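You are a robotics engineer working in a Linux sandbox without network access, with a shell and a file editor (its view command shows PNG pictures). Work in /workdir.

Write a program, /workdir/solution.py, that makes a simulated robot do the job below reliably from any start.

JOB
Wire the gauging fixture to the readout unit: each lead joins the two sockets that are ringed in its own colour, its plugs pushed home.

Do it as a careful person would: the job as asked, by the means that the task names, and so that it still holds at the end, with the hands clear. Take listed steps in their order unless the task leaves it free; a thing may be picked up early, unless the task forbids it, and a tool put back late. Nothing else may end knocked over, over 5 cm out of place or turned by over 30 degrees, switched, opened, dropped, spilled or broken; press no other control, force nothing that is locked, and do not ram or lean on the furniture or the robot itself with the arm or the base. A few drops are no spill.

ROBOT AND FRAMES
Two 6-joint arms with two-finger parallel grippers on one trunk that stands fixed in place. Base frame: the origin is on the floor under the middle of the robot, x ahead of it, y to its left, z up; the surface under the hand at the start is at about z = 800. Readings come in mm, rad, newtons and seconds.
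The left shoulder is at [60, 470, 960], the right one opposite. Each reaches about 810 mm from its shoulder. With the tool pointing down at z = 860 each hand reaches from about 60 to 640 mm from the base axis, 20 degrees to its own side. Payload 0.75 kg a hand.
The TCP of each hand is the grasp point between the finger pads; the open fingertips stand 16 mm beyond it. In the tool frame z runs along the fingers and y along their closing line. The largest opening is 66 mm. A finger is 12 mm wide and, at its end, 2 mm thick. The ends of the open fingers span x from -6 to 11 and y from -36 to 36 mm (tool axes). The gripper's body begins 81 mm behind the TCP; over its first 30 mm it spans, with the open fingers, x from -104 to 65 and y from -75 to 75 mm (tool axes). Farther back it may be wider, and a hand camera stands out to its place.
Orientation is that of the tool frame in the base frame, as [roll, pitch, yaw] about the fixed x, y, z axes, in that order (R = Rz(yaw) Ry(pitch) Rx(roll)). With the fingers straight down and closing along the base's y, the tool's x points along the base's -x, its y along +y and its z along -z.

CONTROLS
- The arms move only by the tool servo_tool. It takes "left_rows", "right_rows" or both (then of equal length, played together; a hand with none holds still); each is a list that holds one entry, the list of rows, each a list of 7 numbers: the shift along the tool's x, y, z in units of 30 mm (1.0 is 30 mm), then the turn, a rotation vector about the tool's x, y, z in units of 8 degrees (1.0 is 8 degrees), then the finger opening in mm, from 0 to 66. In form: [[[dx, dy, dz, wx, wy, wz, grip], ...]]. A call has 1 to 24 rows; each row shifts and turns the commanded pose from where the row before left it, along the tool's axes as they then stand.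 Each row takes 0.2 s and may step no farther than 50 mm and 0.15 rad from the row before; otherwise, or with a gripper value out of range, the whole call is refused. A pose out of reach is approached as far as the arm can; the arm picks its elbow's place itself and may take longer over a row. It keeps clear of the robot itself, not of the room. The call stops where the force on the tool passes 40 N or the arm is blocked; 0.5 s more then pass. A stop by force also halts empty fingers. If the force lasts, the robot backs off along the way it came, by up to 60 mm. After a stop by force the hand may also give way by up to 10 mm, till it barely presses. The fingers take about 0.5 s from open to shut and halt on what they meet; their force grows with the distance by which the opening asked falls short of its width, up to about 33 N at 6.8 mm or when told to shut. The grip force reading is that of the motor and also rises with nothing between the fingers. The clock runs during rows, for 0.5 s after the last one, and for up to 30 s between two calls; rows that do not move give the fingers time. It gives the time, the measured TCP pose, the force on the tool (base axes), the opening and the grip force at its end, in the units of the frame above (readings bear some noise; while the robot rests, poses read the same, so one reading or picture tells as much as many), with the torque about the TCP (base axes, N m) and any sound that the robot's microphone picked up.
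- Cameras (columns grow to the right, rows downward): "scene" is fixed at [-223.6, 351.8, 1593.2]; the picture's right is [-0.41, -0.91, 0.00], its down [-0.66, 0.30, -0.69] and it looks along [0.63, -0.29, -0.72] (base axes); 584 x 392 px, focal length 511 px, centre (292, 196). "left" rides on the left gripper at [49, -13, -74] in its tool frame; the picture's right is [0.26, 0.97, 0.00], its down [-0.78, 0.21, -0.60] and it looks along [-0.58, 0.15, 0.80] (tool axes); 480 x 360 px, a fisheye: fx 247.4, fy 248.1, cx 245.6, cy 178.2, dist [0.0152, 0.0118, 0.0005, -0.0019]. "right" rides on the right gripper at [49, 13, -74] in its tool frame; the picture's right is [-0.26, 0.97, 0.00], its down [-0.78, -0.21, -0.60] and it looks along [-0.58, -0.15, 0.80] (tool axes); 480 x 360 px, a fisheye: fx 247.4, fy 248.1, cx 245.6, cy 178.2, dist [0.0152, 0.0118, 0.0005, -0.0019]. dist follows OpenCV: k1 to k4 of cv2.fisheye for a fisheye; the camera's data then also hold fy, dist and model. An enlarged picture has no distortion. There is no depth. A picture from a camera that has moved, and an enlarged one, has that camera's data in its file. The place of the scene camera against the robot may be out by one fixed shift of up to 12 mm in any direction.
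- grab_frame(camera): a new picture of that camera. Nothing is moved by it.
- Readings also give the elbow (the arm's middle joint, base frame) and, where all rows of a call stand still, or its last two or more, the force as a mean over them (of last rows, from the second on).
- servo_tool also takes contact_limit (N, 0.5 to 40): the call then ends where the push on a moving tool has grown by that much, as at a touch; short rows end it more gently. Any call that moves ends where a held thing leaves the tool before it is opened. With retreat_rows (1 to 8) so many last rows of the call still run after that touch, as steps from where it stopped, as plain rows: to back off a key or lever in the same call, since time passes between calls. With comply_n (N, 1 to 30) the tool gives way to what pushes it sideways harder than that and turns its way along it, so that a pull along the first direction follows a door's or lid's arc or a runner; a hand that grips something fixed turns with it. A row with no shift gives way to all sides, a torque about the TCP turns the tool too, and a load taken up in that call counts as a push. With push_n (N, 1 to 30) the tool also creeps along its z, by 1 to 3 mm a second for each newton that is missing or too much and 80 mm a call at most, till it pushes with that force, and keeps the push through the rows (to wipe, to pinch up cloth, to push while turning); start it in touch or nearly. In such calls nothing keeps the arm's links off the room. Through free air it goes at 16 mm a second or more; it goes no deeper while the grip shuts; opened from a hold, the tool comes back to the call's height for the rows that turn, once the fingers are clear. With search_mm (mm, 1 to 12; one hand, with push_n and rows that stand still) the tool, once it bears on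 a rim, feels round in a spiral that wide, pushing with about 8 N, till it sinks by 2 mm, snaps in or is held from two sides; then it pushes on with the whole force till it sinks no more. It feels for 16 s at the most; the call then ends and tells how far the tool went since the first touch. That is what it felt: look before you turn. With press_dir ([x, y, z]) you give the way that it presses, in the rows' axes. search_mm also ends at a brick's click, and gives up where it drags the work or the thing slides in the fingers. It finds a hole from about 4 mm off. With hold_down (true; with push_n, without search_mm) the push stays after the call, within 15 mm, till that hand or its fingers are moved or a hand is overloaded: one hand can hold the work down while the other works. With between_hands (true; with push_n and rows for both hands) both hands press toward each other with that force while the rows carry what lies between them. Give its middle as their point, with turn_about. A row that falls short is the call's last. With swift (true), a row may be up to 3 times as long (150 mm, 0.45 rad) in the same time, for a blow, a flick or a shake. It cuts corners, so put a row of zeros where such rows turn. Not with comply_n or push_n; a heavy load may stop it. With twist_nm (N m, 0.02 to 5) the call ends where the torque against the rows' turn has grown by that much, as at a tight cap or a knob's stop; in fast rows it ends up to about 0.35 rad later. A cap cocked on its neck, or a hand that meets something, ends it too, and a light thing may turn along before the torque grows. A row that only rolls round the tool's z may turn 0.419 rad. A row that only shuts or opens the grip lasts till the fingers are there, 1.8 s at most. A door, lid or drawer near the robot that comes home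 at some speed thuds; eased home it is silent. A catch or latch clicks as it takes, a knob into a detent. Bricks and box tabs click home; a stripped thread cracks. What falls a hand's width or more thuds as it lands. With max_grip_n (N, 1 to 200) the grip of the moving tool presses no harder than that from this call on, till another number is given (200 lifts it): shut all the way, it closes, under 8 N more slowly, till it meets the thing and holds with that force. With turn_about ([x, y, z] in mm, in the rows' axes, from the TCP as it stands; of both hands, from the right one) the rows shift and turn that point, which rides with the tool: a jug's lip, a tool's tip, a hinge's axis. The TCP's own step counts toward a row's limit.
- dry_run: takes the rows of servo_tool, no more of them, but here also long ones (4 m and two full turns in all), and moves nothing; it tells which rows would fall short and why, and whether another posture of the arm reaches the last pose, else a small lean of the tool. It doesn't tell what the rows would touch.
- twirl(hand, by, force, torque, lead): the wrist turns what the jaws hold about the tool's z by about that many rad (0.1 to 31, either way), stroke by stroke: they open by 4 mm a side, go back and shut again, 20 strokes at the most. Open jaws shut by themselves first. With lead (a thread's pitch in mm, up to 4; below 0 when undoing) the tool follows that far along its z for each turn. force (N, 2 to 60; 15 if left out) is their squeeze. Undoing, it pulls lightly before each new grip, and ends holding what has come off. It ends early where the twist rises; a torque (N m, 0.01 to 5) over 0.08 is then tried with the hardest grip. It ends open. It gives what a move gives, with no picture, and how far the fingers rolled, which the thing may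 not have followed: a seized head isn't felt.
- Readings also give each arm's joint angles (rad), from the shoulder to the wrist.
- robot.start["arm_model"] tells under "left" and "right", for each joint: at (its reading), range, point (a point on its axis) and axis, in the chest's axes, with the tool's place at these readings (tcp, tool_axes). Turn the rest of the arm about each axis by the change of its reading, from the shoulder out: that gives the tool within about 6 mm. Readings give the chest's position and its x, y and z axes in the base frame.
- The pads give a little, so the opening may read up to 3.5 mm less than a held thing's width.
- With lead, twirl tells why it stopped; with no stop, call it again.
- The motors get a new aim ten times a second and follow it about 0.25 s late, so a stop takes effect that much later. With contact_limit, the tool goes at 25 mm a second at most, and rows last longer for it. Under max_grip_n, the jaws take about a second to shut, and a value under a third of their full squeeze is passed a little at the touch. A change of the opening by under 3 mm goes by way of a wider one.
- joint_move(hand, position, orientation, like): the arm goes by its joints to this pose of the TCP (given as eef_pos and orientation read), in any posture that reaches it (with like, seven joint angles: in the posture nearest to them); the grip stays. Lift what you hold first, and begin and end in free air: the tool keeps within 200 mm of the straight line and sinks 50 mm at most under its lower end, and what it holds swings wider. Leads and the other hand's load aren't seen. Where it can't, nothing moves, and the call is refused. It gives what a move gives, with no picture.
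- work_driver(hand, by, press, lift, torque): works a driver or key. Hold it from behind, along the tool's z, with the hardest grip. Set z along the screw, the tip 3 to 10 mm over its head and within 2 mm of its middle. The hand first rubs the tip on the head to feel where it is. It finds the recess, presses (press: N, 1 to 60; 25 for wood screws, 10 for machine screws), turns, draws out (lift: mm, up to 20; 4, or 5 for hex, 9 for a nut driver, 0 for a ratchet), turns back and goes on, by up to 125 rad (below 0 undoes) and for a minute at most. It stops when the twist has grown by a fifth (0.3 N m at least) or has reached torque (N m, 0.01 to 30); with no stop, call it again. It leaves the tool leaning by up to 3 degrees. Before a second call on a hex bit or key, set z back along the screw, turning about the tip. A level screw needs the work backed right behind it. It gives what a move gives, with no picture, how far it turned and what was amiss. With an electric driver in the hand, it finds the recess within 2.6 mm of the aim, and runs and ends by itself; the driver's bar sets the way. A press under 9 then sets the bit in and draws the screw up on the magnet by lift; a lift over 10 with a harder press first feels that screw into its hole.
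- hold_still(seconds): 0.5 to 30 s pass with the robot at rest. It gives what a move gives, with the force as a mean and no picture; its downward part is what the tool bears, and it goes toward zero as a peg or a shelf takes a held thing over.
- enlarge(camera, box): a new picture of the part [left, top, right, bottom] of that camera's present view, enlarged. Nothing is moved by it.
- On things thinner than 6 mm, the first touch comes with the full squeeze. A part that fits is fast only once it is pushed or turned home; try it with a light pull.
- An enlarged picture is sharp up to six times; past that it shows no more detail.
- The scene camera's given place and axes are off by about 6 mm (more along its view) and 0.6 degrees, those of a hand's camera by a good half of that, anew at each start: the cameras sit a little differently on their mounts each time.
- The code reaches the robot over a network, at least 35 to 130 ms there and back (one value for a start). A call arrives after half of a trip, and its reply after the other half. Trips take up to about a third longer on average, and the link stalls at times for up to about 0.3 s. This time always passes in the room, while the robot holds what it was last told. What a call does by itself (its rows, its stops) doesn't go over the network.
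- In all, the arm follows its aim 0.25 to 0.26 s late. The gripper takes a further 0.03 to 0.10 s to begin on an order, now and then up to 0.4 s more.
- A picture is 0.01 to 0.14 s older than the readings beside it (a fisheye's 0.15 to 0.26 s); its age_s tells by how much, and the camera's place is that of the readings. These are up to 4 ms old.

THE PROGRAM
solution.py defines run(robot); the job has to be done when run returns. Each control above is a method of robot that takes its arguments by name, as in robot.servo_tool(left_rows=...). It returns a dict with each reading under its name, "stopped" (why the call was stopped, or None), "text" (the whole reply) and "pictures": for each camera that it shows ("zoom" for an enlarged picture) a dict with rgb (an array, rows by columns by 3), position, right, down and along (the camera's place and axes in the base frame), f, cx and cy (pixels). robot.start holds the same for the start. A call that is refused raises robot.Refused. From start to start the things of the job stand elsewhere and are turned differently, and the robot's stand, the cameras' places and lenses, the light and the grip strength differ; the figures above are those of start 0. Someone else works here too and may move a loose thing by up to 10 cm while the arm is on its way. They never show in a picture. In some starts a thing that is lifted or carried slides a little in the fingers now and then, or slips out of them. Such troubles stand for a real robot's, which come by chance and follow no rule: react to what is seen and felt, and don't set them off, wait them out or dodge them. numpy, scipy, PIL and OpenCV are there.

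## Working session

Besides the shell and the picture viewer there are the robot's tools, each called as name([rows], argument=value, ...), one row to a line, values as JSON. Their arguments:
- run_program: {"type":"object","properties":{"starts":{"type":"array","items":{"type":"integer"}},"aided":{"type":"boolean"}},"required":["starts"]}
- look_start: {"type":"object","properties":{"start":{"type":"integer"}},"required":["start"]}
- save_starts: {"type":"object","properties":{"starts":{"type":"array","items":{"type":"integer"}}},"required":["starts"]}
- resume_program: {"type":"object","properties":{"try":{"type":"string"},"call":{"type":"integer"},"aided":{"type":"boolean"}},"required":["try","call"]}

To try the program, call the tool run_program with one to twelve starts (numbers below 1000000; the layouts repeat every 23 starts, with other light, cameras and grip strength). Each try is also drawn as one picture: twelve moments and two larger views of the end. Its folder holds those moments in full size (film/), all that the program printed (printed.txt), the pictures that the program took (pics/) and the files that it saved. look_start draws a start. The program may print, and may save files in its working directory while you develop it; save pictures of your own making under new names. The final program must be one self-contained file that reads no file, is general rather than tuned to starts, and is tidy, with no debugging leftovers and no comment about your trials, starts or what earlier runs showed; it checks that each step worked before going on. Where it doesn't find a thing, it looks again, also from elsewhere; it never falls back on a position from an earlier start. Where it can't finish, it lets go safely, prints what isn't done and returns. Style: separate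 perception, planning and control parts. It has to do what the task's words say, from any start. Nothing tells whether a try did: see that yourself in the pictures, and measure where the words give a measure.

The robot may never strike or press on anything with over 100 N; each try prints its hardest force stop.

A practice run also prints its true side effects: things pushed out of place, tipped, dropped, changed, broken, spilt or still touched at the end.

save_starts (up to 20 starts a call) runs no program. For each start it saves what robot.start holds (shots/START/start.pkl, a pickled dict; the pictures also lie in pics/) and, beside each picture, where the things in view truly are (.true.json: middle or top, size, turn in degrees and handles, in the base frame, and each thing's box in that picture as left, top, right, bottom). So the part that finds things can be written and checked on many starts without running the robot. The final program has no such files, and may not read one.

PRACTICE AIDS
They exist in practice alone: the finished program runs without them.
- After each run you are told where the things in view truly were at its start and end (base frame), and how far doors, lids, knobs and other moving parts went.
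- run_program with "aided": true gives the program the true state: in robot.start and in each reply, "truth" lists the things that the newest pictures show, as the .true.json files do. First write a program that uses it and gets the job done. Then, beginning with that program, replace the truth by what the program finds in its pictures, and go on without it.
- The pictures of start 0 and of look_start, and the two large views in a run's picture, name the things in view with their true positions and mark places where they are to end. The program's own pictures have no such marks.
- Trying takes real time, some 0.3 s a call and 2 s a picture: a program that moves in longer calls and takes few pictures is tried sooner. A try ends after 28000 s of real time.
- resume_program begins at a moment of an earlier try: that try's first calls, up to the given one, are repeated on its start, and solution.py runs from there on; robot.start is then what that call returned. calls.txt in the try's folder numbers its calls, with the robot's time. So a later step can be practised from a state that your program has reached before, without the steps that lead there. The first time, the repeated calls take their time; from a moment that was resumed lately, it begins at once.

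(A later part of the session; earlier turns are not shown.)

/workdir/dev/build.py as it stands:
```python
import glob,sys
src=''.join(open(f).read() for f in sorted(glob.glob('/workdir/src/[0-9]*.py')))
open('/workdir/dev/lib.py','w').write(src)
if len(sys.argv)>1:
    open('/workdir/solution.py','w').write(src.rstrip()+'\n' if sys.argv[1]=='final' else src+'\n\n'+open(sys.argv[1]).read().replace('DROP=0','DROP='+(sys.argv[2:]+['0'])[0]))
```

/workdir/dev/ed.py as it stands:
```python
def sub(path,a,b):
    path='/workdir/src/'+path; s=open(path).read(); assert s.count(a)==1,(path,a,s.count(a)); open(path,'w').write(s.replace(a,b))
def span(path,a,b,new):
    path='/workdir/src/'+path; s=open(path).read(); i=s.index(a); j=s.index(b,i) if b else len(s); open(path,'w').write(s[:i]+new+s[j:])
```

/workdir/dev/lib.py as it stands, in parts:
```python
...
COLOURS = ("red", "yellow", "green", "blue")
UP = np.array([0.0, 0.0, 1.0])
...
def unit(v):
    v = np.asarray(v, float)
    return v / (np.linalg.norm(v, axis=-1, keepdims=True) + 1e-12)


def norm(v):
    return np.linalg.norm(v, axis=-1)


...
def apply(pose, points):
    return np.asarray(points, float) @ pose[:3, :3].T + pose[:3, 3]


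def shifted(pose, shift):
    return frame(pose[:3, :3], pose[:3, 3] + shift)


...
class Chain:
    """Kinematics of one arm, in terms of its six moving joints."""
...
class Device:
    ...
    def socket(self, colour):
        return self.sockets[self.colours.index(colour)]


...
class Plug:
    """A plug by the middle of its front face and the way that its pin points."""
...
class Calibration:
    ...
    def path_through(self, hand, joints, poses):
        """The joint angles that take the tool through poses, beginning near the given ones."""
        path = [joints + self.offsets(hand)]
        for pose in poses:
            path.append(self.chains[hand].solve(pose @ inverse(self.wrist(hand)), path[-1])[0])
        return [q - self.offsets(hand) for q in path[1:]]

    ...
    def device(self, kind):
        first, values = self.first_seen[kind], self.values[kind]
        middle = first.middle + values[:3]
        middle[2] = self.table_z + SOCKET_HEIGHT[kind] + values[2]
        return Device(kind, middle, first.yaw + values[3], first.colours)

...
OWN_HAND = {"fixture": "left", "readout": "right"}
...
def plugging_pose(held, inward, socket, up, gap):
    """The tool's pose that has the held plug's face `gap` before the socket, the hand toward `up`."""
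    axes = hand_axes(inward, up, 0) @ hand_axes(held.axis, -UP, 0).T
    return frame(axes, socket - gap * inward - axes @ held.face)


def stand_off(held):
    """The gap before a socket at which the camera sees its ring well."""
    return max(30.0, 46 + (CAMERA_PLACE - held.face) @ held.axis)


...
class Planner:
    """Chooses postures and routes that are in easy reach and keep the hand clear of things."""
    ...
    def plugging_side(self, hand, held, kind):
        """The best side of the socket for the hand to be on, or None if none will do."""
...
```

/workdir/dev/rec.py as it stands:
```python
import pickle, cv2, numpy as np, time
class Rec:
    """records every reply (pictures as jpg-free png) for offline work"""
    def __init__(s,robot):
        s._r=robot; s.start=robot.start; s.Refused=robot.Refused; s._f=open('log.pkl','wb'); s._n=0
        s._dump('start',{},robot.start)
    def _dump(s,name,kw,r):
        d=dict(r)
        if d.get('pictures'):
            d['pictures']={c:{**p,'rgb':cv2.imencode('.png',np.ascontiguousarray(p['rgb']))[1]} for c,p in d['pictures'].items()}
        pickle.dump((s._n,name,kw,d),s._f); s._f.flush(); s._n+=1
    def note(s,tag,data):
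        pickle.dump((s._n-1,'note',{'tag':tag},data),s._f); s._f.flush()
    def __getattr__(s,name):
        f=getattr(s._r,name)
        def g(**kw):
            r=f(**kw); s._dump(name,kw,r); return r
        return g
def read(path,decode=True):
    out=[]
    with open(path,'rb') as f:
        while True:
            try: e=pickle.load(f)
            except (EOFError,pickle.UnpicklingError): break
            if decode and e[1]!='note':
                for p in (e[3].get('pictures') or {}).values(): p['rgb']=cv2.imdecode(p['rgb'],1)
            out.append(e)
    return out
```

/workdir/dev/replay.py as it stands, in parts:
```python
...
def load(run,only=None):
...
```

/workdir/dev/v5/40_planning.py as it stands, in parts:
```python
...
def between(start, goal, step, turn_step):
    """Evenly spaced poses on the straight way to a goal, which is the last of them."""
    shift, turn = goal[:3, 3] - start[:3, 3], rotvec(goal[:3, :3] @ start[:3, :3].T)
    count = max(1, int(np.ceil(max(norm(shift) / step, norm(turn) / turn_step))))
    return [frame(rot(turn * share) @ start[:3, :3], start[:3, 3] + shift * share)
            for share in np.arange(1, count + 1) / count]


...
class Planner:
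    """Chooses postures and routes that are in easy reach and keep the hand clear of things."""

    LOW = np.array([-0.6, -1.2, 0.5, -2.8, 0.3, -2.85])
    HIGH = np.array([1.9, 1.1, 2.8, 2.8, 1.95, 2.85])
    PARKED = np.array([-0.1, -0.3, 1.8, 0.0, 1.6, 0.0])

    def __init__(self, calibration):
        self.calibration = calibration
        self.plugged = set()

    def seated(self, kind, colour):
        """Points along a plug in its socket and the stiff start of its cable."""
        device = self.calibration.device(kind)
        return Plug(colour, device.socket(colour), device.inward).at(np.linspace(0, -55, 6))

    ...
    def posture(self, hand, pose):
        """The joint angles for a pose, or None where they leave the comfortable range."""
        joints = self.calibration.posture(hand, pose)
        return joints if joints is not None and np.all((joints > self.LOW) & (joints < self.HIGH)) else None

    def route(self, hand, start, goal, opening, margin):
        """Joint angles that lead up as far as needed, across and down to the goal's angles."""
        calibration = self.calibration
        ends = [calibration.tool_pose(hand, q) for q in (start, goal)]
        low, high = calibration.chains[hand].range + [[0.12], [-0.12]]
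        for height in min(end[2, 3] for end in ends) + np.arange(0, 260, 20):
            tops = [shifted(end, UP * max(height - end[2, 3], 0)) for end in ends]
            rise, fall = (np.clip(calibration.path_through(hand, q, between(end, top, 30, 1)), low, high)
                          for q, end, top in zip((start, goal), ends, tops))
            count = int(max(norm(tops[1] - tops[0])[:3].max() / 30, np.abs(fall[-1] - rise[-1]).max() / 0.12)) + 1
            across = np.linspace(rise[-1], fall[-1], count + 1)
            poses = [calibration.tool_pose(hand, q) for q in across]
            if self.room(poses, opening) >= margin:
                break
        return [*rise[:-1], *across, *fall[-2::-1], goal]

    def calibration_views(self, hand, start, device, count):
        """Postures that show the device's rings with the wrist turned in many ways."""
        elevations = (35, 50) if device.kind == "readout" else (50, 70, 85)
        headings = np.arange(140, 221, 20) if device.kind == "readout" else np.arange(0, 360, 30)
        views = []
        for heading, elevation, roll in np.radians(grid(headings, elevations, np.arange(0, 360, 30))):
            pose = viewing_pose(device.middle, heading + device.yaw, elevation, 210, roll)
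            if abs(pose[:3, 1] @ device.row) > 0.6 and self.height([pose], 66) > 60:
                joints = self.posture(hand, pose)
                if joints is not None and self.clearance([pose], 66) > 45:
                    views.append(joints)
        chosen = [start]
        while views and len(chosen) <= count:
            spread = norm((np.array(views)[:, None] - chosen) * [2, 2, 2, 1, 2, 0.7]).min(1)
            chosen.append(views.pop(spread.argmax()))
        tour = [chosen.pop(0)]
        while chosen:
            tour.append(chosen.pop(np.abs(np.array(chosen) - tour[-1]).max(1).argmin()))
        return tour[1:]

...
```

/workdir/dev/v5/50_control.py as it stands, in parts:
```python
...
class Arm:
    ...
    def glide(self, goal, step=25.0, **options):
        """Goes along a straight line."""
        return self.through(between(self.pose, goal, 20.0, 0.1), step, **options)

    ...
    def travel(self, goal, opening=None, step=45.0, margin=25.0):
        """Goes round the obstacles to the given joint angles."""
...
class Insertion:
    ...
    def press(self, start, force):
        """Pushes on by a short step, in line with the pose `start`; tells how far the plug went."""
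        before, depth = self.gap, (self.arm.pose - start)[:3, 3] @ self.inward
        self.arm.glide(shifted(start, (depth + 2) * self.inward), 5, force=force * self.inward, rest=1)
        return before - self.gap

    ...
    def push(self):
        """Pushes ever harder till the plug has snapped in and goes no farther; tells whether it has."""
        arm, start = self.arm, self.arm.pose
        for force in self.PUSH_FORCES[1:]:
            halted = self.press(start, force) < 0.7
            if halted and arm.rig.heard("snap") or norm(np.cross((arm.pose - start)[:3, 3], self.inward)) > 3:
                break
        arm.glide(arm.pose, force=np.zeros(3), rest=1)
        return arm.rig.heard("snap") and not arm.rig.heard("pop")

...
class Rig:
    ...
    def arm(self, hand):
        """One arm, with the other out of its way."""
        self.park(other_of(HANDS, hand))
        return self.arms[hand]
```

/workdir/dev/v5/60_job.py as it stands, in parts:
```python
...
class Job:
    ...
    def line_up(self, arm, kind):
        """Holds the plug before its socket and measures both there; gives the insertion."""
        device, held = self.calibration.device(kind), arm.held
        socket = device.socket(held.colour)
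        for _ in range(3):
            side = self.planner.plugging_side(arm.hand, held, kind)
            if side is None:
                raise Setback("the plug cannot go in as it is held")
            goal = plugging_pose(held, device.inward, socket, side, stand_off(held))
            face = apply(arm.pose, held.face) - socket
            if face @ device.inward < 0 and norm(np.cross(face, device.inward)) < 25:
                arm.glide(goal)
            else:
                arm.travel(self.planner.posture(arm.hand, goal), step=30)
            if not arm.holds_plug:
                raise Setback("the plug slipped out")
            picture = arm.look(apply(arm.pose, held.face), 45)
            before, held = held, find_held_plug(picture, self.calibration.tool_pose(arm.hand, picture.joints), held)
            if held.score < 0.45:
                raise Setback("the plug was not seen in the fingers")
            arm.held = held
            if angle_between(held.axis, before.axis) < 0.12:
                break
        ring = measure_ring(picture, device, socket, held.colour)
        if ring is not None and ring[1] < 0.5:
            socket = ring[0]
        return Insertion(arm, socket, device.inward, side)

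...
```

```bash
cd /workdir; cat src/10_geometry.py src/30_calibration.py
```

```text
"""Wires the gauging fixture to the readout unit with the four coloured leads.

The hand cameras find the ringed sockets, and the same sightings calibrate the arms. Then each
plug is found, picked up with its pin in view of the camera, measured in the fingers, lined up
with the socket of its colour, pushed home and checked.

Parts: geometry, perception, calibration, planning, control and the job. Units: mm, rad, N.
"""
import functools
import itertools
from dataclasses import dataclass, field

import cv2
import numpy as np
from scipy.optimize import least_squares, linear_sum_assignment
from scipy.spatial.transform import Rotation

# ======================================================================================
# Geometry
# ======================================================================================

HANDS = ("left", "right")
COLOURS = ("red", "yellow", "green", "blue")
UP = np.array([0.0, 0.0, 1.0])
TABLE_Z = 800.0

# A plug along its axis, measured from the face that meets the socket; the pin points to plus.
PLUG_RADIUS = 6.5
PIN_LENGTH = 9.0
COLLAR_END, BAND_END, BARREL_END, BOOT_END = -1.8, -8.8, -26.0, -36.0
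GRIP_AT, BOOT_MIDDLE = -16.0, -31.0
LEAD_LENGTH, CABLE_RADIUS = 500.0, 2.0

# Cross sections of a finger in the tool frame: z, the span in x, the span in y from its pad.
FINGER = ((15.7, (-2.5, 7.5), (0, 1.7)), (-20, (-15.2, 14.7), (3.5, 17.7)),
          (-35, (-20, 22), (5, 23)), (-46, (-25, 29), (7, 26)), (-66, (-26, 29), (7, 26)))

FINGERTIP = np.array([2.5, 0.0, 15.7])

# The rest of the hand as boxes in the tool frame: rail, camera, its bracket, motor and wrist.
HAND_BOXES = (((-18, -76, -105), (30, 76, -78)), ((45, -32, -100), (68, 32, -72)),
              ((-112, -22, -140), (-62, 22, -100)), ((-40, -40, -240), (40, 40, -105)))
CAMERA_PLACE, VIEW_ANGLE = np.array([49.0, 0.0, -74.0]), np.radians(13)

RING_RADIUS, SOCKET_PITCH = 14.0, 40.0
SOCKET_HEIGHT = {"fixture": 67.0, "readout": 29.5}

# Each device as boxes about the middle of its sockets; the large ones stand for what is behind and beside it.
DEVICE_BOXES = {
    "fixture": (((-17, -82, -67), (31, 82, 0)), ((-33, -92, -67), (48, 92, -59)),
                ((110, -130, -67), (400, 300, 90)), ((-300, 330, -67), (400, 900, 20))),
    "readout": (((0, -88, -30), (70, 88, 37.5)), ((110, -400, -30), (400, 140, 50)),
                ((-300, -900, -30), (400, -360, 60)))}


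def other_of(pair, one):
    return next(other for other in pair if other != one)


def unit(v):
    v = np.asarray(v, float)
    return v / (np.linalg.norm(v, axis=-1, keepdims=True) + 1e-12)


def norm(v):
    return np.linalg.norm(v, axis=-1)


def rot(vector):
    return cv2.Rodrigues(np.asarray(vector, float))[0]


def rotvec(matrix):
    return Rotation.from_matrix(matrix).as_rotvec()


def frame(rotation, position):
    pose = np.eye(4)
    pose[:3, :3], pose[:3, 3] = rotation, position
    return pose


def inverse(pose):
    return frame(pose[:3, :3].T, -pose[:3, :3].T @ pose[:3, 3])


def apply(pose, points):
    return np.asarray(points, float) @ pose[:3, :3].T + pose[:3, 3]


def shifted(pose, shift):
    return frame(pose[:3, :3], pose[:3, 3] + shift)


def level(heading):
    """The horizontal unit vector(s) of a heading."""
    heading = np.asarray(heading, float)
    return np.stack([np.cos(heading), np.sin(heading), 0 * heading], -1)


def angle_between(a, b):
    return float(np.arccos(np.clip(unit(a) @ unit(b), -1, 1)))


def wrap(angle):
    return (angle + np.pi) % (2 * np.pi) - np.pi


def grid(*axes):
    """All combinations of the given values, one to a row."""
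    return np.stack(np.meshgrid(*axes, indexing="ij"), -1).reshape(-1, len(axes))


def finger_corners(width, side):
    """The four corners of each cross section of one finger, from its tip backward."""
    corners = np.array([grid(xs, ys, [z]) for z, xs, ys in FINGER])
    return (corners + [0, width / 2, 0]) * [1, side, 1]


@functools.lru_cache
def hand_points(opening):
    """Points all over the hand, in the tool frame."""
    fingers = [finger_corners(opening, side) for side in (-1, 1)]
    parts = [np.linspace(corners[:-1], corners[1:], 4).reshape(-1, 3) for corners in fingers]
    parts.append(grid([-20, 0, 20], [0], np.arange(-70, -20, 10)))   # the gap behind the pads
    for low, high in HAND_BOXES:
        parts.append(grid(*[np.linspace(a, b, int((b - a) / 22) + 2) for a, b in zip(low, high)]))
    return np.concatenate(parts)


class Chain:
    """Kinematics of one arm, in terms of its six moving joints."""

    JOINTS = [0, 1, 3, 4, 5, 6]
    WEIGHT = np.array([1, 1, 1, 200, 200, 200.0])

    def __init__(self, start, hand):
        model = start["arm_model"][hand]
        chest = frame(np.array(start["chest axes"]).T, start["chest position"])
        self.home = np.array(model["at"])[self.JOINTS]
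        self.range = np.array(model["range"])[self.JOINTS].T
        self.points = apply(chest, np.array(model["point"])[self.JOINTS])
        self.axes = unit(np.array(model["axis"])[self.JOINTS] @ chest[:3, :3].T)
        tool_axes = Rotation.from_matrix(np.array(model["tool_axes"]).T).as_matrix()
        self.tool = chest @ frame(tool_axes, model["tcp"])
        self.shoulder = self.points[1]

    def links(self, q):
        """The tool's pose, the joints' axes and a point on each."""
        turn, shift, axes, points = np.eye(3), np.zeros(3), [], []
        for axis, point, angle in zip(self.axes, self.points, q - self.home):
            axes.append(turn @ axis)
            points.append(turn @ point + shift)
            turn = turn @ rot(axis * angle)
            shift = points[-1] - turn @ point
        return frame(turn, shift) @ self.tool, np.array(axes), np.array(points)

    def pose(self, q):
        return self.links(q)[0]

    def jacobian(self, q):
        pose, axes, points = self.links(q)
        return pose, np.vstack([np.cross(axes, pose[:3, 3] - points).T, axes.T])

    def solve(self, goal, q):
        """Joint angles near q that give the goal pose, and how far they miss it."""
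        q, miss = np.array(q, float), np.inf
        for _ in range(40):
            pose, jacobian = self.jacobian(q)
            turn = rotvec(goal[:3, :3] @ pose[:3, :3].T)
            error = np.r_[goal[:3, 3] - pose[:3, 3], turn] * self.WEIGHT
            miss = norm(error)
            if miss < 0.005:
                break
            jacobian = jacobian * self.WEIGHT[:, None]
            damping = min(miss, 30.0) * 5 * np.eye(6)
            step = np.linalg.solve(jacobian.T @ jacobian + damping, jacobian.T @ error)
            q += step * min(1.0, 0.5 / np.abs(step).max())
        return q, miss

    def posture(self, goal):
        """The joint angles for a pose with the elbow up and the wrist bent forward, if any."""
        wrist = apply(goal @ inverse(self.tool), self.points[4]) - self.shoulder
        arm = norm(self.points[2] - self.shoulder) + norm(self.points[4] - self.points[2])
        if norm(wrist) > arm:
            return None
        q = np.array([np.arctan2(wrist[1], wrist[0]) * self.axes[0, 2], 0.2, 1.5, 0.0, 1.2, 0.0])
        q, miss = self.solve(goal, q)
        if wrap(q[4]) < 0:
            q = q * [1, 1, 1, 1, -1, 1] + [0, 0, 0, np.pi, 0, np.pi]
        return wrap(q) if miss < 0.1 else None


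@dataclass
class Device:
    """The fixture (sockets on top) or the readout (sockets in front): a row of four sockets."""

    kind: str
    middle: np.ndarray
    yaw: float
    colours: tuple = ()

    @property
    def row(self):
        return level(self.yaw + np.pi / 2)

    @property
    def inward(self):
        """The way that a plug goes in."""
        return -UP if self.kind == "fixture" else level(self.yaw)

    @property
    def sockets(self):
        return self.middle + np.outer((np.arange(4) - 1.5) * SOCKET_PITCH, self.row)

    def socket(self, colour):
        return self.sockets[self.colours.index(colour)]


@dataclass
class Plug:
    """A plug by the middle of its front face and the way that its pin points."""

    colour: str
    face: np.ndarray
    axis: np.ndarray
    score: float = 0.0

    def at(self, along):
        return self.face + np.multiply.outer(along, self.axis)

    def moved(self, pose):
        return Plug(self.colour, apply(pose, self.face), pose[:3, :3] @ self.axis, self.score)


# ======================================================================================
# Calibration
# ======================================================================================

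class Calibration:
    """Joint offsets, hand and camera mounts, table height and the devices' places, as sighted.

    A sighting is a ray from a hand camera to the middle of a ring or to a finger's edge.
    """

    ARM_SPREAD = np.r_[np.radians([1, 1, 1, 3, 3, 3]),            # joints
                       [5.0, 5.0, 5.0], np.radians([0.4] * 3),    # camera on the hand
                       [2.5, 2.5, 1.5], np.radians([1.1] * 3)]    # hand on the wrist
    DEVICE_SPREAD = np.array([60.0, 60.0, 1.0, 0.2])
    TABLE_SPREAD = np.array([3.0])

    def __init__(self, start):
        self.chains = {hand: Chain(start, hand) for hand in HANDS}
        self.stated_mounts = {
            hand: inverse(read_pose(start, hand)) @ stated_pose(start["pictures"][hand])
            for hand in HANDS}
        self.spreads = {"left": self.ARM_SPREAD, "right": self.ARM_SPREAD, "table": self.TABLE_SPREAD}
        self.values = {name: np.zeros(len(spread)) for name, spread in self.spreads.items()}
        self.first_seen, self.ring_sightings, self.finger_sightings = {}, [], {}

    @property
    def table_z(self):
        return TABLE_Z + self.values["table"][0]

    def offsets(self, hand):
        return self.values[hand][:6]

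    def mount(self, hand):
        values = self.values[hand]
        return self.stated_mounts[hand] @ frame(rot(values[9:12]), values[6:9])

    def wrist(self, hand):
        """The true tool frame within the one that the joints give."""
        return frame(rot(self.values[hand][15:]), self.values[hand][12:15])

    def tool_pose(self, hand, joints):
        return self.chains[hand].pose(joints + self.offsets(hand)) @ self.wrist(hand)

    def camera_pose(self, hand, joints):
        return self.tool_pose(hand, joints) @ self.mount(hand)

    def path_through(self, hand, joints, poses):
        """The joint angles that take the tool through poses, beginning near the given ones."""
        path = [joints + self.offsets(hand)]
        for pose in poses:
            path.append(self.chains[hand].solve(pose @ inverse(self.wrist(hand)), path[-1])[0])
        return [q - self.offsets(hand) for q in path[1:]]

    def posture(self, hand, pose):
        joints = self.chains[hand].posture(pose @ inverse(self.wrist(hand)))
        return None if joints is None else joints - self.offsets(hand)

    def device(self, kind):
        first, values = self.first_seen[kind], self.values[kind]
        middle = first.middle + values[:3]
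        middle[2] = self.table_z + SOCKET_HEIGHT[kind] + values[2]
        return Device(kind, middle, first.yaw + values[3], first.colours)

    def add_device(self, device):
        self.first_seen[device.kind] = device
        self.values[device.kind], self.spreads[device.kind] = np.zeros(4), self.DEVICE_SPREAD

    def add_rings(self, picture, kind, sightings):
        if len(sightings) >= 2:
            numbers, rays, weights = map(np.array, zip(*sightings))
            self.ring_sightings.append((picture.hand, picture.joints, kind, numbers, rays, weights))

    def add_fingers(self, pictures, opening):
        hand, shots = pictures[0].hand, [picture.shot for picture in pictures]
        self.finger_sightings[hand] = sight_fingers(shots, self.stated_mounts[hand], opening)

    def learn(self, pictures, kind, needed):
        """Fits to one hand's pictures of a device; keeps the fit if enough of them agree with it."""
        others, values = self.ring_sightings, self.values
        for reach in (None, 8, 3):
            self.ring_sightings = list(others)
            for picture in pictures:
                picture.pose = self.camera_pose(picture.hand, picture.joints)
                device = self.device(kind) if reach else find_device(picture, kind, self.table_z)
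                if device and device.colours == self.first_seen[kind].colours:
                    self.add_rings(picture, kind, sight_rings(picture, device, reach or 12))
            misfit = self.fit()
        plausible = norm(self.wrist(pictures[0].hand)[:3, 3]) < 5
        if misfit < 1.5 and plausible and len(self.ring_sightings) >= len(others) + needed:
            return True
        self.ring_sightings, self.values = others, values
        return False

    def has_sighted(self, hand, kind):
        return any((sighting[0], sighting[2]) == (hand, kind) for sighting in self.ring_sightings)

    def _misfits(self):
        """All misfits, in units of their expected size."""
        misfits = []
        sockets = {kind: self.device(kind).sockets for kind in self.first_seen}
        for hand, joints, kind, numbers, rays, weights in self.ring_sightings:
            local = apply(inverse(self.camera_pose(hand, joints)), sockets[kind][numbers])
            expected = 0.25 / norm(local) + 0.001
            misfits.append(((unit(local) - rays) * (weights / expected)[:, None]).ravel())
        for hand, (points, normals) in self.finger_sightings.items():
            local = apply(inverse(self.mount(hand)), points)
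            misfits.append((local * normals).sum(1) / 0.3)
        return np.concatenate(misfits)

    def fit(self):
        """Refits all values; returns the typical misfit."""
        names = list(self.values)
        spreads = np.concatenate([self.spreads[name] for name in names])
        cuts = np.cumsum([len(self.values[name]) for name in names])[:-1]

        def misfits(scaled):
            self.values = dict(zip(names, np.split(scaled * spreads, cuts)))
            return self._misfits()

        scaled = np.concatenate([self.values[name] for name in names]) / spreads
        for scale in (30.0, 6.0, 2.0):
            base = misfits(scaled)
            slopes = np.array([(misfits(scaled + 1e-3 * step) - base) / 1e-3
                               for step in np.eye(len(scaled))]).T
            step = np.zeros(len(scaled))
            for _ in range(6):
                weights = 1 / (1 + ((base + slopes @ step) / scale) ** 2) if step.any() else 1.0
                weighted = slopes.T * weights
                step = np.linalg.solve(weighted @ slopes + np.eye(len(scaled)), -weighted @ base - scaled)
            scaled = scaled + step
        return float(np.sqrt(np.mean(np.minimum(misfits(scaled) ** 2, 25))))


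def read_pose(reply, hand):
    turn = Rotation.from_euler("xyz", reply[hand + "_orientation"]).as_matrix()
    return frame(turn, reply[hand + "_eef_pos"])
```

```bash
cd /workdir; ls runs | tail -12; grep -h "push ->" runs/033_*/my.txt runs/033_*/*/my.txt 2>/dev/null | awk '{print}' | head -70; cat dev/sum.py
```

```text
031_start533
032_start487
032_start510
032_start556
033_start579
033_start580
033_start581
033_start590
033_start593
033_start602
033_start625
033_start648
 86 199.6 push -> True [-0.3  1.  -0.8] snap w11.8
109 236.9 push -> True [-1.   0.6 -1.1] snap w11.8
171 378.5 push -> True [ 0.3  1.4 -1.2] snap w11.4
200 441.4 push -> True [ 0.2  0.9 -1.1] snap w11.4
224 489.9 push -> True [-0.3  1.  -1.5] snap w11.8
244 522.1 push -> True [-0.9  0.7 -0.9] snap w11.8
266 567.3 push -> True [ 0.2 -0.4 -1.1] snap w11.8
286 601.9 push -> True [-0.   0.8 -0.9] snap w11.8
 85 200.6 push -> True [ 1.4  0.5 -0.4] snap w11.2
105 232.3 push -> True [ 1.2  1.  -0.1] snap w11.6
126 265.7 push -> True [ 1.   0.6 -0.1] snap w11.6
147 296.5 push -> True [1.2 0.  0.2] snap w11.6
171 339.4 push -> True [0.1 1.3 0.2] snap w11.6
192 374.8 push -> True [0.6 0.6 0.9] snap w11.6
214 409.9 push -> True [ 1.3 -0.8  1.1] snap w11.6
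234 445.8 push -> True [0.8 1.  1.1] snap w11.6
 85 196.1 push -> True [-0.5  0.7 -1.7] snap w11.5
111 235.8 push -> True [-1.1  1.2 -0.9] snap w11.5
133 269.2 push -> True [-1.4  0.8 -1. ] snap w11.9
158 310.5 push -> True [-0.7  0.9 -0.9] snap w11.9
183 356.7 push -> True [ 0.4  1.4 -2.4] snap w11.5
206 395.8 push -> True [ 0.5  2.4 -1.5] snap w11.5
226 430.5 push -> True [ 0.1  0.6 -1.6] snap w11.9
248 471.3 push -> True [  0.8   2.5 -11.3] snap w11.9
 89 202.6 push -> True [-1.7  0.2  1. ] snap w11.3
115 241.5 push -> True [-2.   0.9  1.1] snap w11.6
139 279.2 push -> True [-2.   0.7  1. ] snap w11.3
162 317.6 push -> True [-2.2  0.3  0.8] snap w11.6
189 365.9 push -> False [-2. -3.  3.]  w11.6
210 407.2 push -> True [-1.5  0.9  0.5] snap w11.6
231 444.1 push -> True [-1.7  2.   0.7] snap w11.6
252 480.8 push -> True [-2.1 -0.3  0.9] snap w11.6
274 517.6 push -> True [-2.1 -1.1  0.7] snap w11.6
 92 216.6 push -> True [-1.5  1.2 -0.3] snap w11.6
116 251.5 push -> True [-1.9  0.5 -0.5] snap w11.6
137 284.4 push -> True [-1.9  0.9 -0.5] snap w11.6
153 309.5 push -> True [-1.6  1.8 -0.2] snap w11.6
182 357.1 push -> True [-0.5  1.9 -1. ] snap w11.6
204 395.8 push -> True [ 0.3  1.1 -0.8] snap w11.6
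223 429.8 push -> True [ 0.7  1.5 -0.8] snap w11.4
269 530.8 push -> True [ 0.4  0.3 -0. ] snap w11.2
 83 188.7 push -> True [-1.7  0.9  0.3] snap w11.8
106 227.2 push -> True [-1.4  0.6  0.3] snap w11.8
167 364.6 push -> True [-1.   1.4  0.3] snap w11.4
197 428.6 push -> True [-1.   1.7 -0.7] snap w11.4
222 482.4 push -> True [-1.2 -0.3  0.2] snap w11.8
243 514.7 push -> True [-1.1  0.6  0.6] snap w11.8
265 559.2 push -> True [-0.3 -0.2  0.1] snap w11.8
285 593.8 push -> True [0.9 1.2 0.1] snap w11.4
 84 192.2 push -> True [-0.1  1.6 -0.8] snap w11.4
108 228.9 push -> True [-0.3 -0.1 -1.7] snap w11.7
174 367.9 push -> True [ 0.9  0.9 -1.3] snap w11.7
195 403.4 push -> True [ 1.6  0.9 -0.8] snap w11.7
225 462.6 push -> True [ 1.2  0.7 -1.6] snap w11.4
252 515.2 push -> True [ 0.3 -0.7 -1.3] snap w11.7
271 545.0 push -> True [-0.1  0.9 -1.5] snap w11.7
294 586.0 push -> True [-0.2  0.2 -1.1] snap w11.4
 82 192.4 push -> True [ 0.6  0.4 -0.4] snap w11.5
103 225.8 push -> True [ 0.5  0.5 -0.3] snap w11.5
164 358.2 push -> True [ 0.3 -1.3  0.8] snap w11.5
192 417.5 push -> True [-0.2 -0.   0.8] snap w11.5
218 466.6 push -> True [ 1.2 -0.2 -1. ] snap w11.5
239 502.8 push -> True [-0.2  0.7 -0.8] snap w11.5
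261 546.6 push -> True [-0.3  1.1  0.9] snap w11.5
280 580.1 push -> True [-0.3  0.9  0.8] snap w11.5
import sys,glob,re,numpy as np
for d in sorted(glob.glob(f'/workdir/runs/{sys.argv[1]}*')):
    T=open(d+'/my.txt').read().splitlines(); g=lambda k:[l for l in T if k in l]
    f=lambda k,p:np.array([float(re.search(p,l).group(1)) for l in g(k) if re.search(p,l)] or [np.nan])
    gaps=f('socketed',r'gap (\S+)'); sc=f('socketed',r'score (\S+)'); ok=sc>.4
    print(d.split('/')[-1],'t',T[-1].split()[1],'fit',f(' fit ',r'-> (\S+)').max(),'held',f('find_held',r' s(\S+)>').min(),'d',max([np.abs(np.array(re.search(r' d\[(.*?)\]',l).group(1).split(),float)).max() for l in g('line_up -> ')] or [0]),
      'snapgap',*np.percentile(f('push -> True',r'(\S+?) ?\] '),[0,100]).round(1),'insp',*(np.percentile(gaps[ok],[0,100]) if ok.any() else []),'low',sc[~ok].tolist()[:6],'looks',len(g('note_plugs')))
    for l in T:
        if 'SETBACK' in l and 'no loose' not in l or '-> False' in l or ('   !' in l and not l.rstrip().endswith('servo_tool  snap')) or 'Error' in l: print('     ',l[:170])
```

```bash
cd /workdir; grep -A3 -B9 "\-11.3" runs/033_start581/my.txt | cut -c1-170; echo; sed -n '/^1[78][0-9] /p' runs/033_start590/my.txt | cut -c1-190 | head -50
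```

```text
118 247.5 settle -> 0.73 [-1.   0.8  0.5]
120 250.3 take -> None <b [17.7 -1.6 21.2] h-0 p31 s0.92>11.9
123 257.1 find_held_plug -> <b [18.4  0.  21.6] h0 p31 s1.00> 
123 257.1 line_up -> <I <b [18.4  0.  21.6] h0 p31 s1.00> d[ 0.  -0.2  0. ] side[0.0, 0.0, 1.0]> 
126 260.4 settle -> 0.74 [1.2 0.3 0.6]
128 263.4 press -> 3.01 F11.0 [-0.9  0.8  3.8]  w11.9[-12.1  -7.1   1.3]
128 263.4 enter -> True [-0.9  0.8  3.8]  w11.9
129 264.6 press -> 0.52 F12.0 [-1.1  0.7  3.2]  w11.5[-14.1  -8.    1.6]
130 265.6    ! servo_tool  snap
130 265.6 press -> 3.60 F13.0 [-1.3  0.3 -0.4] snap w11.5[-11.3  -6.3   0. ]
131 266.8 press -> 0.85 F15.0 [-1.6  0.6 -1.2] snap w11.5[-19.3 -10.5   0.9]
132 268.0 press -> 0.19 F18.0 [-1.9  0.5 -1.4] snap w11.9[-20.6  -8.    2.9]
133 269.2 push -> True [-1.4  0.8 -1. ] snap w11.9
--
240 461.0 settle -> 0.68 [-0.5 -0.2 -0.6]
242 464.1    ! servo_tool  snap
242 464.1 press -> 6.27 F11.0 [ 0.9  2.  -1.2] snap w11.9[ 1.4 -1.2  9. ]
242 464.1 enter -> True [ 0.9  2.  -1.2] snap w11.9
243 465.2 press -> 0.98 F12.0 [ 0.6  1.3 -2.2] snap w11.9[-0.6  1.2 17.1]
244 466.5 press -> 0.77 F13.0 [ 0.4  0.7 -2.9] snap w11.9[ 3.3 -2.6 17.4]
245 467.5 press -> 4.16 F15.0 [ 0.9  2.1 -7.1] snap w11.9[ 0.3  1.4 15. ]
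246 468.9 press -> 4.12 F18.0 [  0.6   2.5 -11.2] snap w11.9[ 3.9 -3.3 20.7]
247 470.1 press -> 0.64 F21.0 [  0.4   2.5 -11.9] snap w11.9[ 0.5 -1.3 27.9]
248 471.3 push -> True [  0.8   2.5 -11.3] snap w11.9
250 475.2 connect fixture yellow -> None 
252 478.5    socketed blue gap -0.1 score 0.80
252 478.5    socketed green gap -0.3 score 0.79

170 336.4 note_plugs -> [<g [316.5 304.7 807.1] h81 p1 s0.95> <r [337.7 313.3 807.1] h89 p1 s0.89> <b [368.1 331.7 807.1] h91 p0 s0.84> <y [395.3 324.1 806.6] h96 p-0 s0.74>] 
170 336.4 leads_in_the_way <b [368.4 331.5 807. ] h91 p0 s0.87> -> [set() set()] 
172 339.6 note_plugs -> [<r [338.  313.  806.8] h89 p0 s0.98> <y [395.9 324.1 806.1] h95 p-0 s0.92> <b [368.2 331.4 806.5] h91 p-1 s0.92>] 
172 339.6 close_in <b [368.4 331.5 807. ] h91 p0 s0.87> fixture 21.00 -> [<b [368.2 331.4 806.5] h91 p-1 s0.92> <G l o21 lean30 roll0>] 
174 342.6 settle -> 0.20 [-0.   0.2 -0.2]
176 345.4 take -> None <b [17.7  0.7 20.2] h0 p31 s0.92>11.6
178 350.3 find_held_plug -> <b [18.4  0.2 20.4] h0 p30 s0.82> 
178 350.3 line_up -> <I <b [18.4  0.2 20.4] h0 p30 s0.82> d[ 0.8 -0.2  0. ] side[-0.41, 0.91, 0.0]> 
179 351.8 settle -> 0.54 [ 0.3 -0.2  1.1]
183 359.2 press -> 1.50 F11.0 [-1.6 -1.7  4.7]  w11.6[-6.2  3.5 12.8]
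183 359.2 enter -> True [-1.6 -1.7  4.7]  w11.6
184 360.2 press -> 0.59 F12.0 [-1.6 -2.3  4.1]  w11.6[-5.6  3.6 16.2]
185 361.4 press -> 0.26 F13.0 [-1.5 -3.3  3.8]  w11.6[-0.2  1.8 17.1]
186 362.4 press -> 0.11 F15.0 [-1.7 -3.1  3.7]  w11.6[-2.  -1.3 18.8]
187 363.6 press -> 0.20 F18.0 [-1.6 -3.3  3.5]  w11.6[ 0.1 -0.7 22.3]
188 364.8 press -> 0.52 F21.0 [-1.9 -3.1  3. ]  w11.6[ 0.8 -2.  23.3]
189 365.9 push -> False [-2. -3.  3.]  w11.6
```

```bash
cd /workdir; cat > /tmp/e.py <<'EOF'
import sys; sys.path.insert(0,'/workdir/dev')
from ed import *
span('40_planning.py','    def route(self','    def calibration_views','''    def climb(self, hand, joints, height):
        """Joint angles that take the tool straight up toward a height, while the elbow stays bent."""
        pose = self.calibration.tool_pose(hand, joints)
        top = shifted(pose, UP * max(height - pose[2, 3], 0))
        path = self.calibration.path_through(hand, joints, between(pose, top, 30, 1))
        low, high = self.calibration.chains[hand].range + [[0.12], [-0.12]]
        return list(itertools.takewhile(lambda q: q[2] > self.STRETCHED, np.clip(path, low, high))) or [joints]

    def route(self, hand, start, goal, opening, margin):
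        """Joint angles that lead up as far as needed, across and down to the goal's angles."""
        tool_pose = functools.partial(self.calibration.tool_pose, hand)
        best, most_room = None, -np.inf
        for height in min(tool_pose(q)[2, 3] for q in (start, goal)) + np.arange(0, 260, 20):
            rise, fall = self.climb(hand, start, height), self.climb(hand, goal, height)
            length = norm(tool_pose(fall[-1]) - tool_pose(rise[-1]))[:3].max()
            count = int(max(length / 30, np.abs(fall[-1] - rise[-1]).max() / 0.12)) + 1
            across = np.linspace(rise[-1], fall[-1], count + 1)
            room = self.room([tool_pose(q) for q in across], opening)
            if room > most_room:
                best, most_room = [*rise[:-1], *across, *fall[-2::-1], goal], room
            if room >= margin:
                break
        return best

''')
sub('40_planning.py','''    PARKED = np.array([-0.1, -0.3, 1.8, 0.0, 1.6, 0.0])
''','''    PARKED = np.array([-0.1, -0.3, 1.8, 0.0, 1.6, 0.0])
    STRETCHED = 0.35   # the elbow's least angle in passing
''')
sub('60_job.py','''            face = apply(arm.pose, held.face) - socket
            if face @ device.inward < 0 and norm(np.cross(face, device.inward)) < 25:
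                arm.glide(goal)
            else:
                arm.travel(self.planner.posture(arm.hand, goal), step=30)
''','''            face, joints = apply(arm.pose, held.face) - socket, self.planner.posture(arm.hand, goal)
            in_line = face @ device.inward < 0 and norm(np.cross(face, device.inward)) < 25
            if in_line and np.abs(joints - arm.joints).max() < 0.8:
                arm.glide(goal)
            else:
                arm.travel(joints, step=30)
''')
sub('50_control.py','''            halted = self.press(start, force) < 0.7
''','''            halted = self.press(start, force) < 0.7 or self.gap < -2
''')
EOF
python /tmp/e.py; python dev/build.py; cat dev/replay.py | head -40; sed -n '/^2[2-7][0-9] /p' runs/033_start593/my.txt | cut -c1-190 | head -60
```

```text
import sys; sys.path.insert(0,'/workdir/dev')
from lib import *; from rec import read; from cal1 import pictures; from m import montage; import pickle,glob,time
np.set_printoptions(precision=1,suppress=True,linewidth=200)
def load(run,only=None):
    run=sorted(glob.glob(f'/workdir/runs/{run}*'))[0]
    L=read(run+'/log.pkl',decode=False); cal=Calibration(L[0][3]); c=pickle.load(open(run+'/cal.pkl','rb'))
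    for k,v in c['first'].items(): cal.add_device(Device(*v))
    cal.values={k:np.r_[v,np.zeros(len(cal.spreads[k])-len(v))] for k,v in c["values"].items()}
    keep=[]
    for e in L:
        if e[1] in('grab_frame','enlarge'):
            if only is not None and not only(e[0]): continue
            for p in e[3]['pictures'].values(): p['rgb']=cv2.imdecode(p['rgb'],1)
        keep.append(e)
    for p in L[0][3]['pictures'].values(): p['rgb']=cv2.imdecode(p['rgb'],1)
    return L,cal,{P.n:P for P in pictures(keep,cal)}
def draw(P,plugs=(),mask=True):
    im=P.rgb[:,:,::-1].copy()
    if mask: cv2.drawContours(im,cv2.findContours((P.clear<.5).astype(np.uint8),cv2.RETR_LIST,cv2.CHAIN_APPROX_SIMPLE)[0],-1,(255,0,255),1)
    for p in plugs:
        for q in outline_pixels(P,p,outline_marks(P.eye,p,False)): cv2.circle(im,tuple(np.rint(np.clip(q,-99,999)).astype(int)),1,(0,0,0),-1)
    return im
def show(v): return f"<{v.colour[0]} {v.face} h{np.degrees(np.arctan2(v.axis[1],v.axis[0])):.0f} p{np.degrees(np.arcsin(v.axis[2])):.0f} s{v.score:.2f}>"
if __name__=='__main__':
    ns=list(map(int,sys.argv[2:])); L,cal,Ps=load(sys.argv[1],lambda n:n in ns)
    montage([draw(Ps[n]) for n in ns],min(len(ns),3 if len(ns)<7 else 4),'/workdir/view/a.png',ns,1 if len(ns)<7 else .8)
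221 427.4    ! servo_tool  snap
221 427.4 press -> 5.12 F11.0 [ 0.9  1.4 -0.7] snap w11.4[-0.5  1.7 11.6]
221 427.4 enter -> True [ 0.9  1.4 -0.7] snap w11.4
222 428.6 press -> 0.19 F12.0 [ 0.8  1.2 -0.9] snap w11.4[-0.2  0.7 16.4]
223 429.8 push -> True [ 0.7  1.5 -0.8] snap w11.4
225 432.3 connect fixture green -> None 
228 440.9 note_plugs -> [<y [399.2 154.3 807.1] h99 p0 s0.84>] 
228 440.9 close_in <y [398.9 154.7 806.8] h98 p-0 s0.93> fixture 21.00 -> [<y [399.2 154.3 807.1] h99 p0 s0.84> <G l o21 lean29 roll12>] 
231 444.9 settle -> 0.89 [ 1.1 -0.2 -0.7]
233 447.5 take -> None <y [17.3 -1.5 22.5] h-0 p30 s0.84>11.6
235 455.9    ! servo_tool stopped in row 8 (left hand): the arm was blocked; the commanded pose is now the measured one 
235 455.9 line_up SETBACK a move was stopped: stopped in row 8 (left hand): the arm was blocked; the commanded pose is now the measured one
241 471.0 put_down -> None 
243 472.9 note_plugs -> [] 
244 472.9 note_plugs -> [] 
244 472.9 close_in <y [357.8 148.5 808.9] h45 p0 s0.84> fixture 21.00 -> [None None] 
248 487.7 note_plugs -> [<y [360.  154.8 806.8] h34 p-1 s0.52>] 
252 502.4 note_plugs -> [<y [358.3 154.  805.4] h34 p-25 s0.64>] 
254 504.6 note_plugs -> [<y [357.8 153.9 806.1] h35 p-25 s0.65>] 
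254 504.6 close_in <y [360.  154.8 806.8] h34 p-1 s0.52> fixture 21.00 -> [<y [357.8 153.9 806.1] h35 p-25 s0.65> <G l o21 lean30 roll0>] 
258 509.8 settle -> 0.64 [-0.5  0.3 -0.6]
260 512.7 take -> None <y [13.6  0.3 25.8] h1 p55 s0.65>11.2
263 522.7 find_held_plug -> <y [15.7  0.  26.3] h1 p55 s0.90> 
263 522.7 line_up -> <I <y [15.7  0.  26.3] h1 p55 s0.90> d[-0.6 -0.   0. ] side[-0.86, 0.51, 0.0]> 
265 525.0 settle -> 0.96 [-0.6  0.7  0.2]
267 528.4    ! servo_tool  snap
267 528.4 press -> 4.98 F11.0 [0.5 0.5 0.2] snap w11.2[-2.3  0.5 16.5]
267 528.4 enter -> True [0.5 0.5 0.2] snap w11.2
268 529.6 press -> 0.20 F12.0 [ 0.6  0.4 -0.1] snap w11.2[-4.5  2.2 20.9]
269 530.8 push -> True [ 0.4  0.3 -0. ] snap w11.2
271 534.2 connect fixture yellow -> None 
273 537.9    socketed blue gap -0.1 score 0.57
273 537.9    socketed green gap 0.7 score 0.82
273 537.9    socketed red gap 1.2 score 0.85
273 537.9    socketed yellow gap 1.2 score 0.79
273 537.9 inspect fixture -> None []
276 547.2    socketed blue gap 0.4 score 0.92
276 547.2    socketed green gap 0.3 score 0.82
276 547.2    socketed red gap 0.4 score 0.89
276 547.2    socketed yellow gap 0.5 score 0.89
276 547.2 inspect readout -> None []
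277 551.1 cpu 36
```

```bash
cd /workdir; cat > /tmp/r.py <<'EOF'
import sys; sys.path.insert(0,'/workdir/dev')
from replay import *
L,cal,Ps=load('033_start593',lambda n:False)
e=[e for e in L if e[0]==233][0]
q=np.array(e[3]['left_joint angles'])[Chain.JOINTS]
pl=Planner(cal); pl.plugged={(k,c) for k in OWN_HAND for c in COLOURS}-{('fixture','yellow')}
held=Plug('yellow',np.array([17.3,-1.5,22.5]),unit([np.cos(.52),0,np.sin(.52)]))
d=cal.device('fixture'); side=pl.plugging_side('left',held,'fixture')
goal=pl.posture('left',plugging_pose(held,d.inward,d.socket('yellow'),side,stand_off(held)))
np.set_printoptions(precision=2)
for j in pl.route('left',q,goal,12,25): P=cal.tool_pose('left',j); print(j,P[:3,3],round(pl.room([P],12),1))
EOF
OMP_NUM_THREADS=1 python /tmp/r.py
```

```text
Traceback (most recent call last):
  File "/tmp/r.py", line 9, in <module>
    goal=pl.posture('left',plugging_pose(held,d.inward,d.socket('yellow'),side,stand_off(held)))
                           ~~~~~~~~~~~~~^^^^^^^^^^^^^^^^^^^^^^^^^^^^^^^^^^^^^^^^^^^^^^^^^^^^^^^
  File "/workdir/dev/lib.py", line 1046, in plugging_pose
    axes = hand_axes(inward, up, 0) @ hand_axes(held.axis, -UP, 0).T
           ~~~~~~~~~^^^^^^^^^^^^^^^
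  File "/workdir/dev/lib.py", line 1029, in hand_axes
    up = unit(up - (up @ axis) * axis)
                    ~~~^~~~~~
ValueError: matmul: Input operand 0 does not have enough dimensions (has 0, gufunc core with signature (n?,k),(k,m?)->(n?,m?) requires 1)
```

```bash
cd /workdir; sed -i 's/^pl=Planner(cal);/cal.has_sighted=lambda *a:True\npl=Planner(cal);/' /tmp/r.py; OMP_NUM_THREADS=1 python /tmp/r.py
```

```text
[ 0.96  0.93  0.75 -0.45  1.87 -0.36] [406.7  108.05 889.92] -22.5
[ 0.96  0.92  0.69 -0.46  1.94 -0.39] [406.7  108.05 917.42] -11.2
[ 0.96  0.92  0.59 -0.47  2.03 -0.43] [406.7  108.05 944.92] 1.8
[ 0.96  0.95  0.44 -0.5   2.08 -0.5 ] [414.85 100.95 969.11] 14.9
[ 0.96  0.95  0.36 -0.52  2.08 -0.54] [421.71  96.22 991.99] 37.0
[ 0.97  0.91  0.42 -0.55  2.01 -0.42] [429.57  95.34 996.71] 41.3
[ 0.97  0.87  0.48 -0.59  1.95 -0.31] [ 437.09   94.57 1001.8 ] 46.2
[ 0.97  0.84  0.55 -0.62  1.88 -0.19] [ 444.22   93.87 1007.21] 51.5
[ 0.98  0.8   0.61 -0.65  1.81 -0.08] [ 450.89   93.17 1012.91] 57.3
[ 0.98  0.76  0.67 -0.68  1.74  0.04] [ 457.02   92.42 1018.84] 63.5
[ 0.98  0.72  0.73 -0.71  1.68  0.15] [ 462.55   91.57 1024.94] 69.1
[ 0.99  0.69  0.79 -0.74  1.61  0.27] [ 467.4    90.6  1031.15] 74.8
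[ 0.99  0.65  0.85 -0.77  1.54  0.38] [ 471.51   89.46 1037.4 ] 80.8
[ 0.99  0.61  0.91 -0.81  1.48  0.5 ] [ 474.8    88.14 1043.62] 86.9
[ 1.    0.57  0.98 -0.84  1.41  0.61] [ 477.22   86.62 1049.73] 93.1
[ 1.    0.54  1.04 -0.87  1.34  0.73] [ 478.7    84.9  1055.64] 99.2
[ 1.    0.5   1.1  -0.9   1.28  0.84] [ 479.18   82.98 1061.27] 105.2
[ 1.01  0.46  1.16 -0.93  1.21  0.95] [ 478.61   80.89 1066.55] 110.9
[ 1.01  0.43  1.22 -0.96  1.14  1.07] [ 476.94   78.65 1071.38] 116.4
[ 1.01  0.39  1.28 -0.99  1.08  1.18] [ 474.13   76.3  1075.68] 121.5
[ 1.02  0.35  1.34 -1.03  1.01  1.3 ] [ 470.14   73.9  1079.39] 125.5
[ 1.02  0.31  1.4  -1.06  0.94  1.41] [ 464.94   71.49 1082.42] 127.9
[ 1.02  0.33  1.47 -1.11  0.9   1.5 ] [ 464.94   71.49 1056.07] 103.3
[ 1.02  0.35  1.52 -1.17  0.87  1.6 ] [ 464.94   71.49 1029.72] 77.3
[ 1.02  0.38  1.57 -1.23  0.84  1.69] [ 464.94   71.49 1003.38] 50.9
[ 1.02  0.42  1.61 -1.3   0.81  1.79] [464.94  71.49 977.03] 24.6
[ 1.02  0.46  1.64 -1.37  0.79  1.88] [464.94  71.49 950.68] -1.8
[ 1.02  0.51  1.66 -1.44  0.78  1.98] [464.94  71.49 924.33] -24.3
```

```bash
cd /workdir; python dev/build.py dev/trace.py 0.3; grep -n "^DROP\|DROP=" solution.py
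```

```text
1978:LOG=open('my.txt','w'); STATE={}; CAP=2000; DROP=0.3
```

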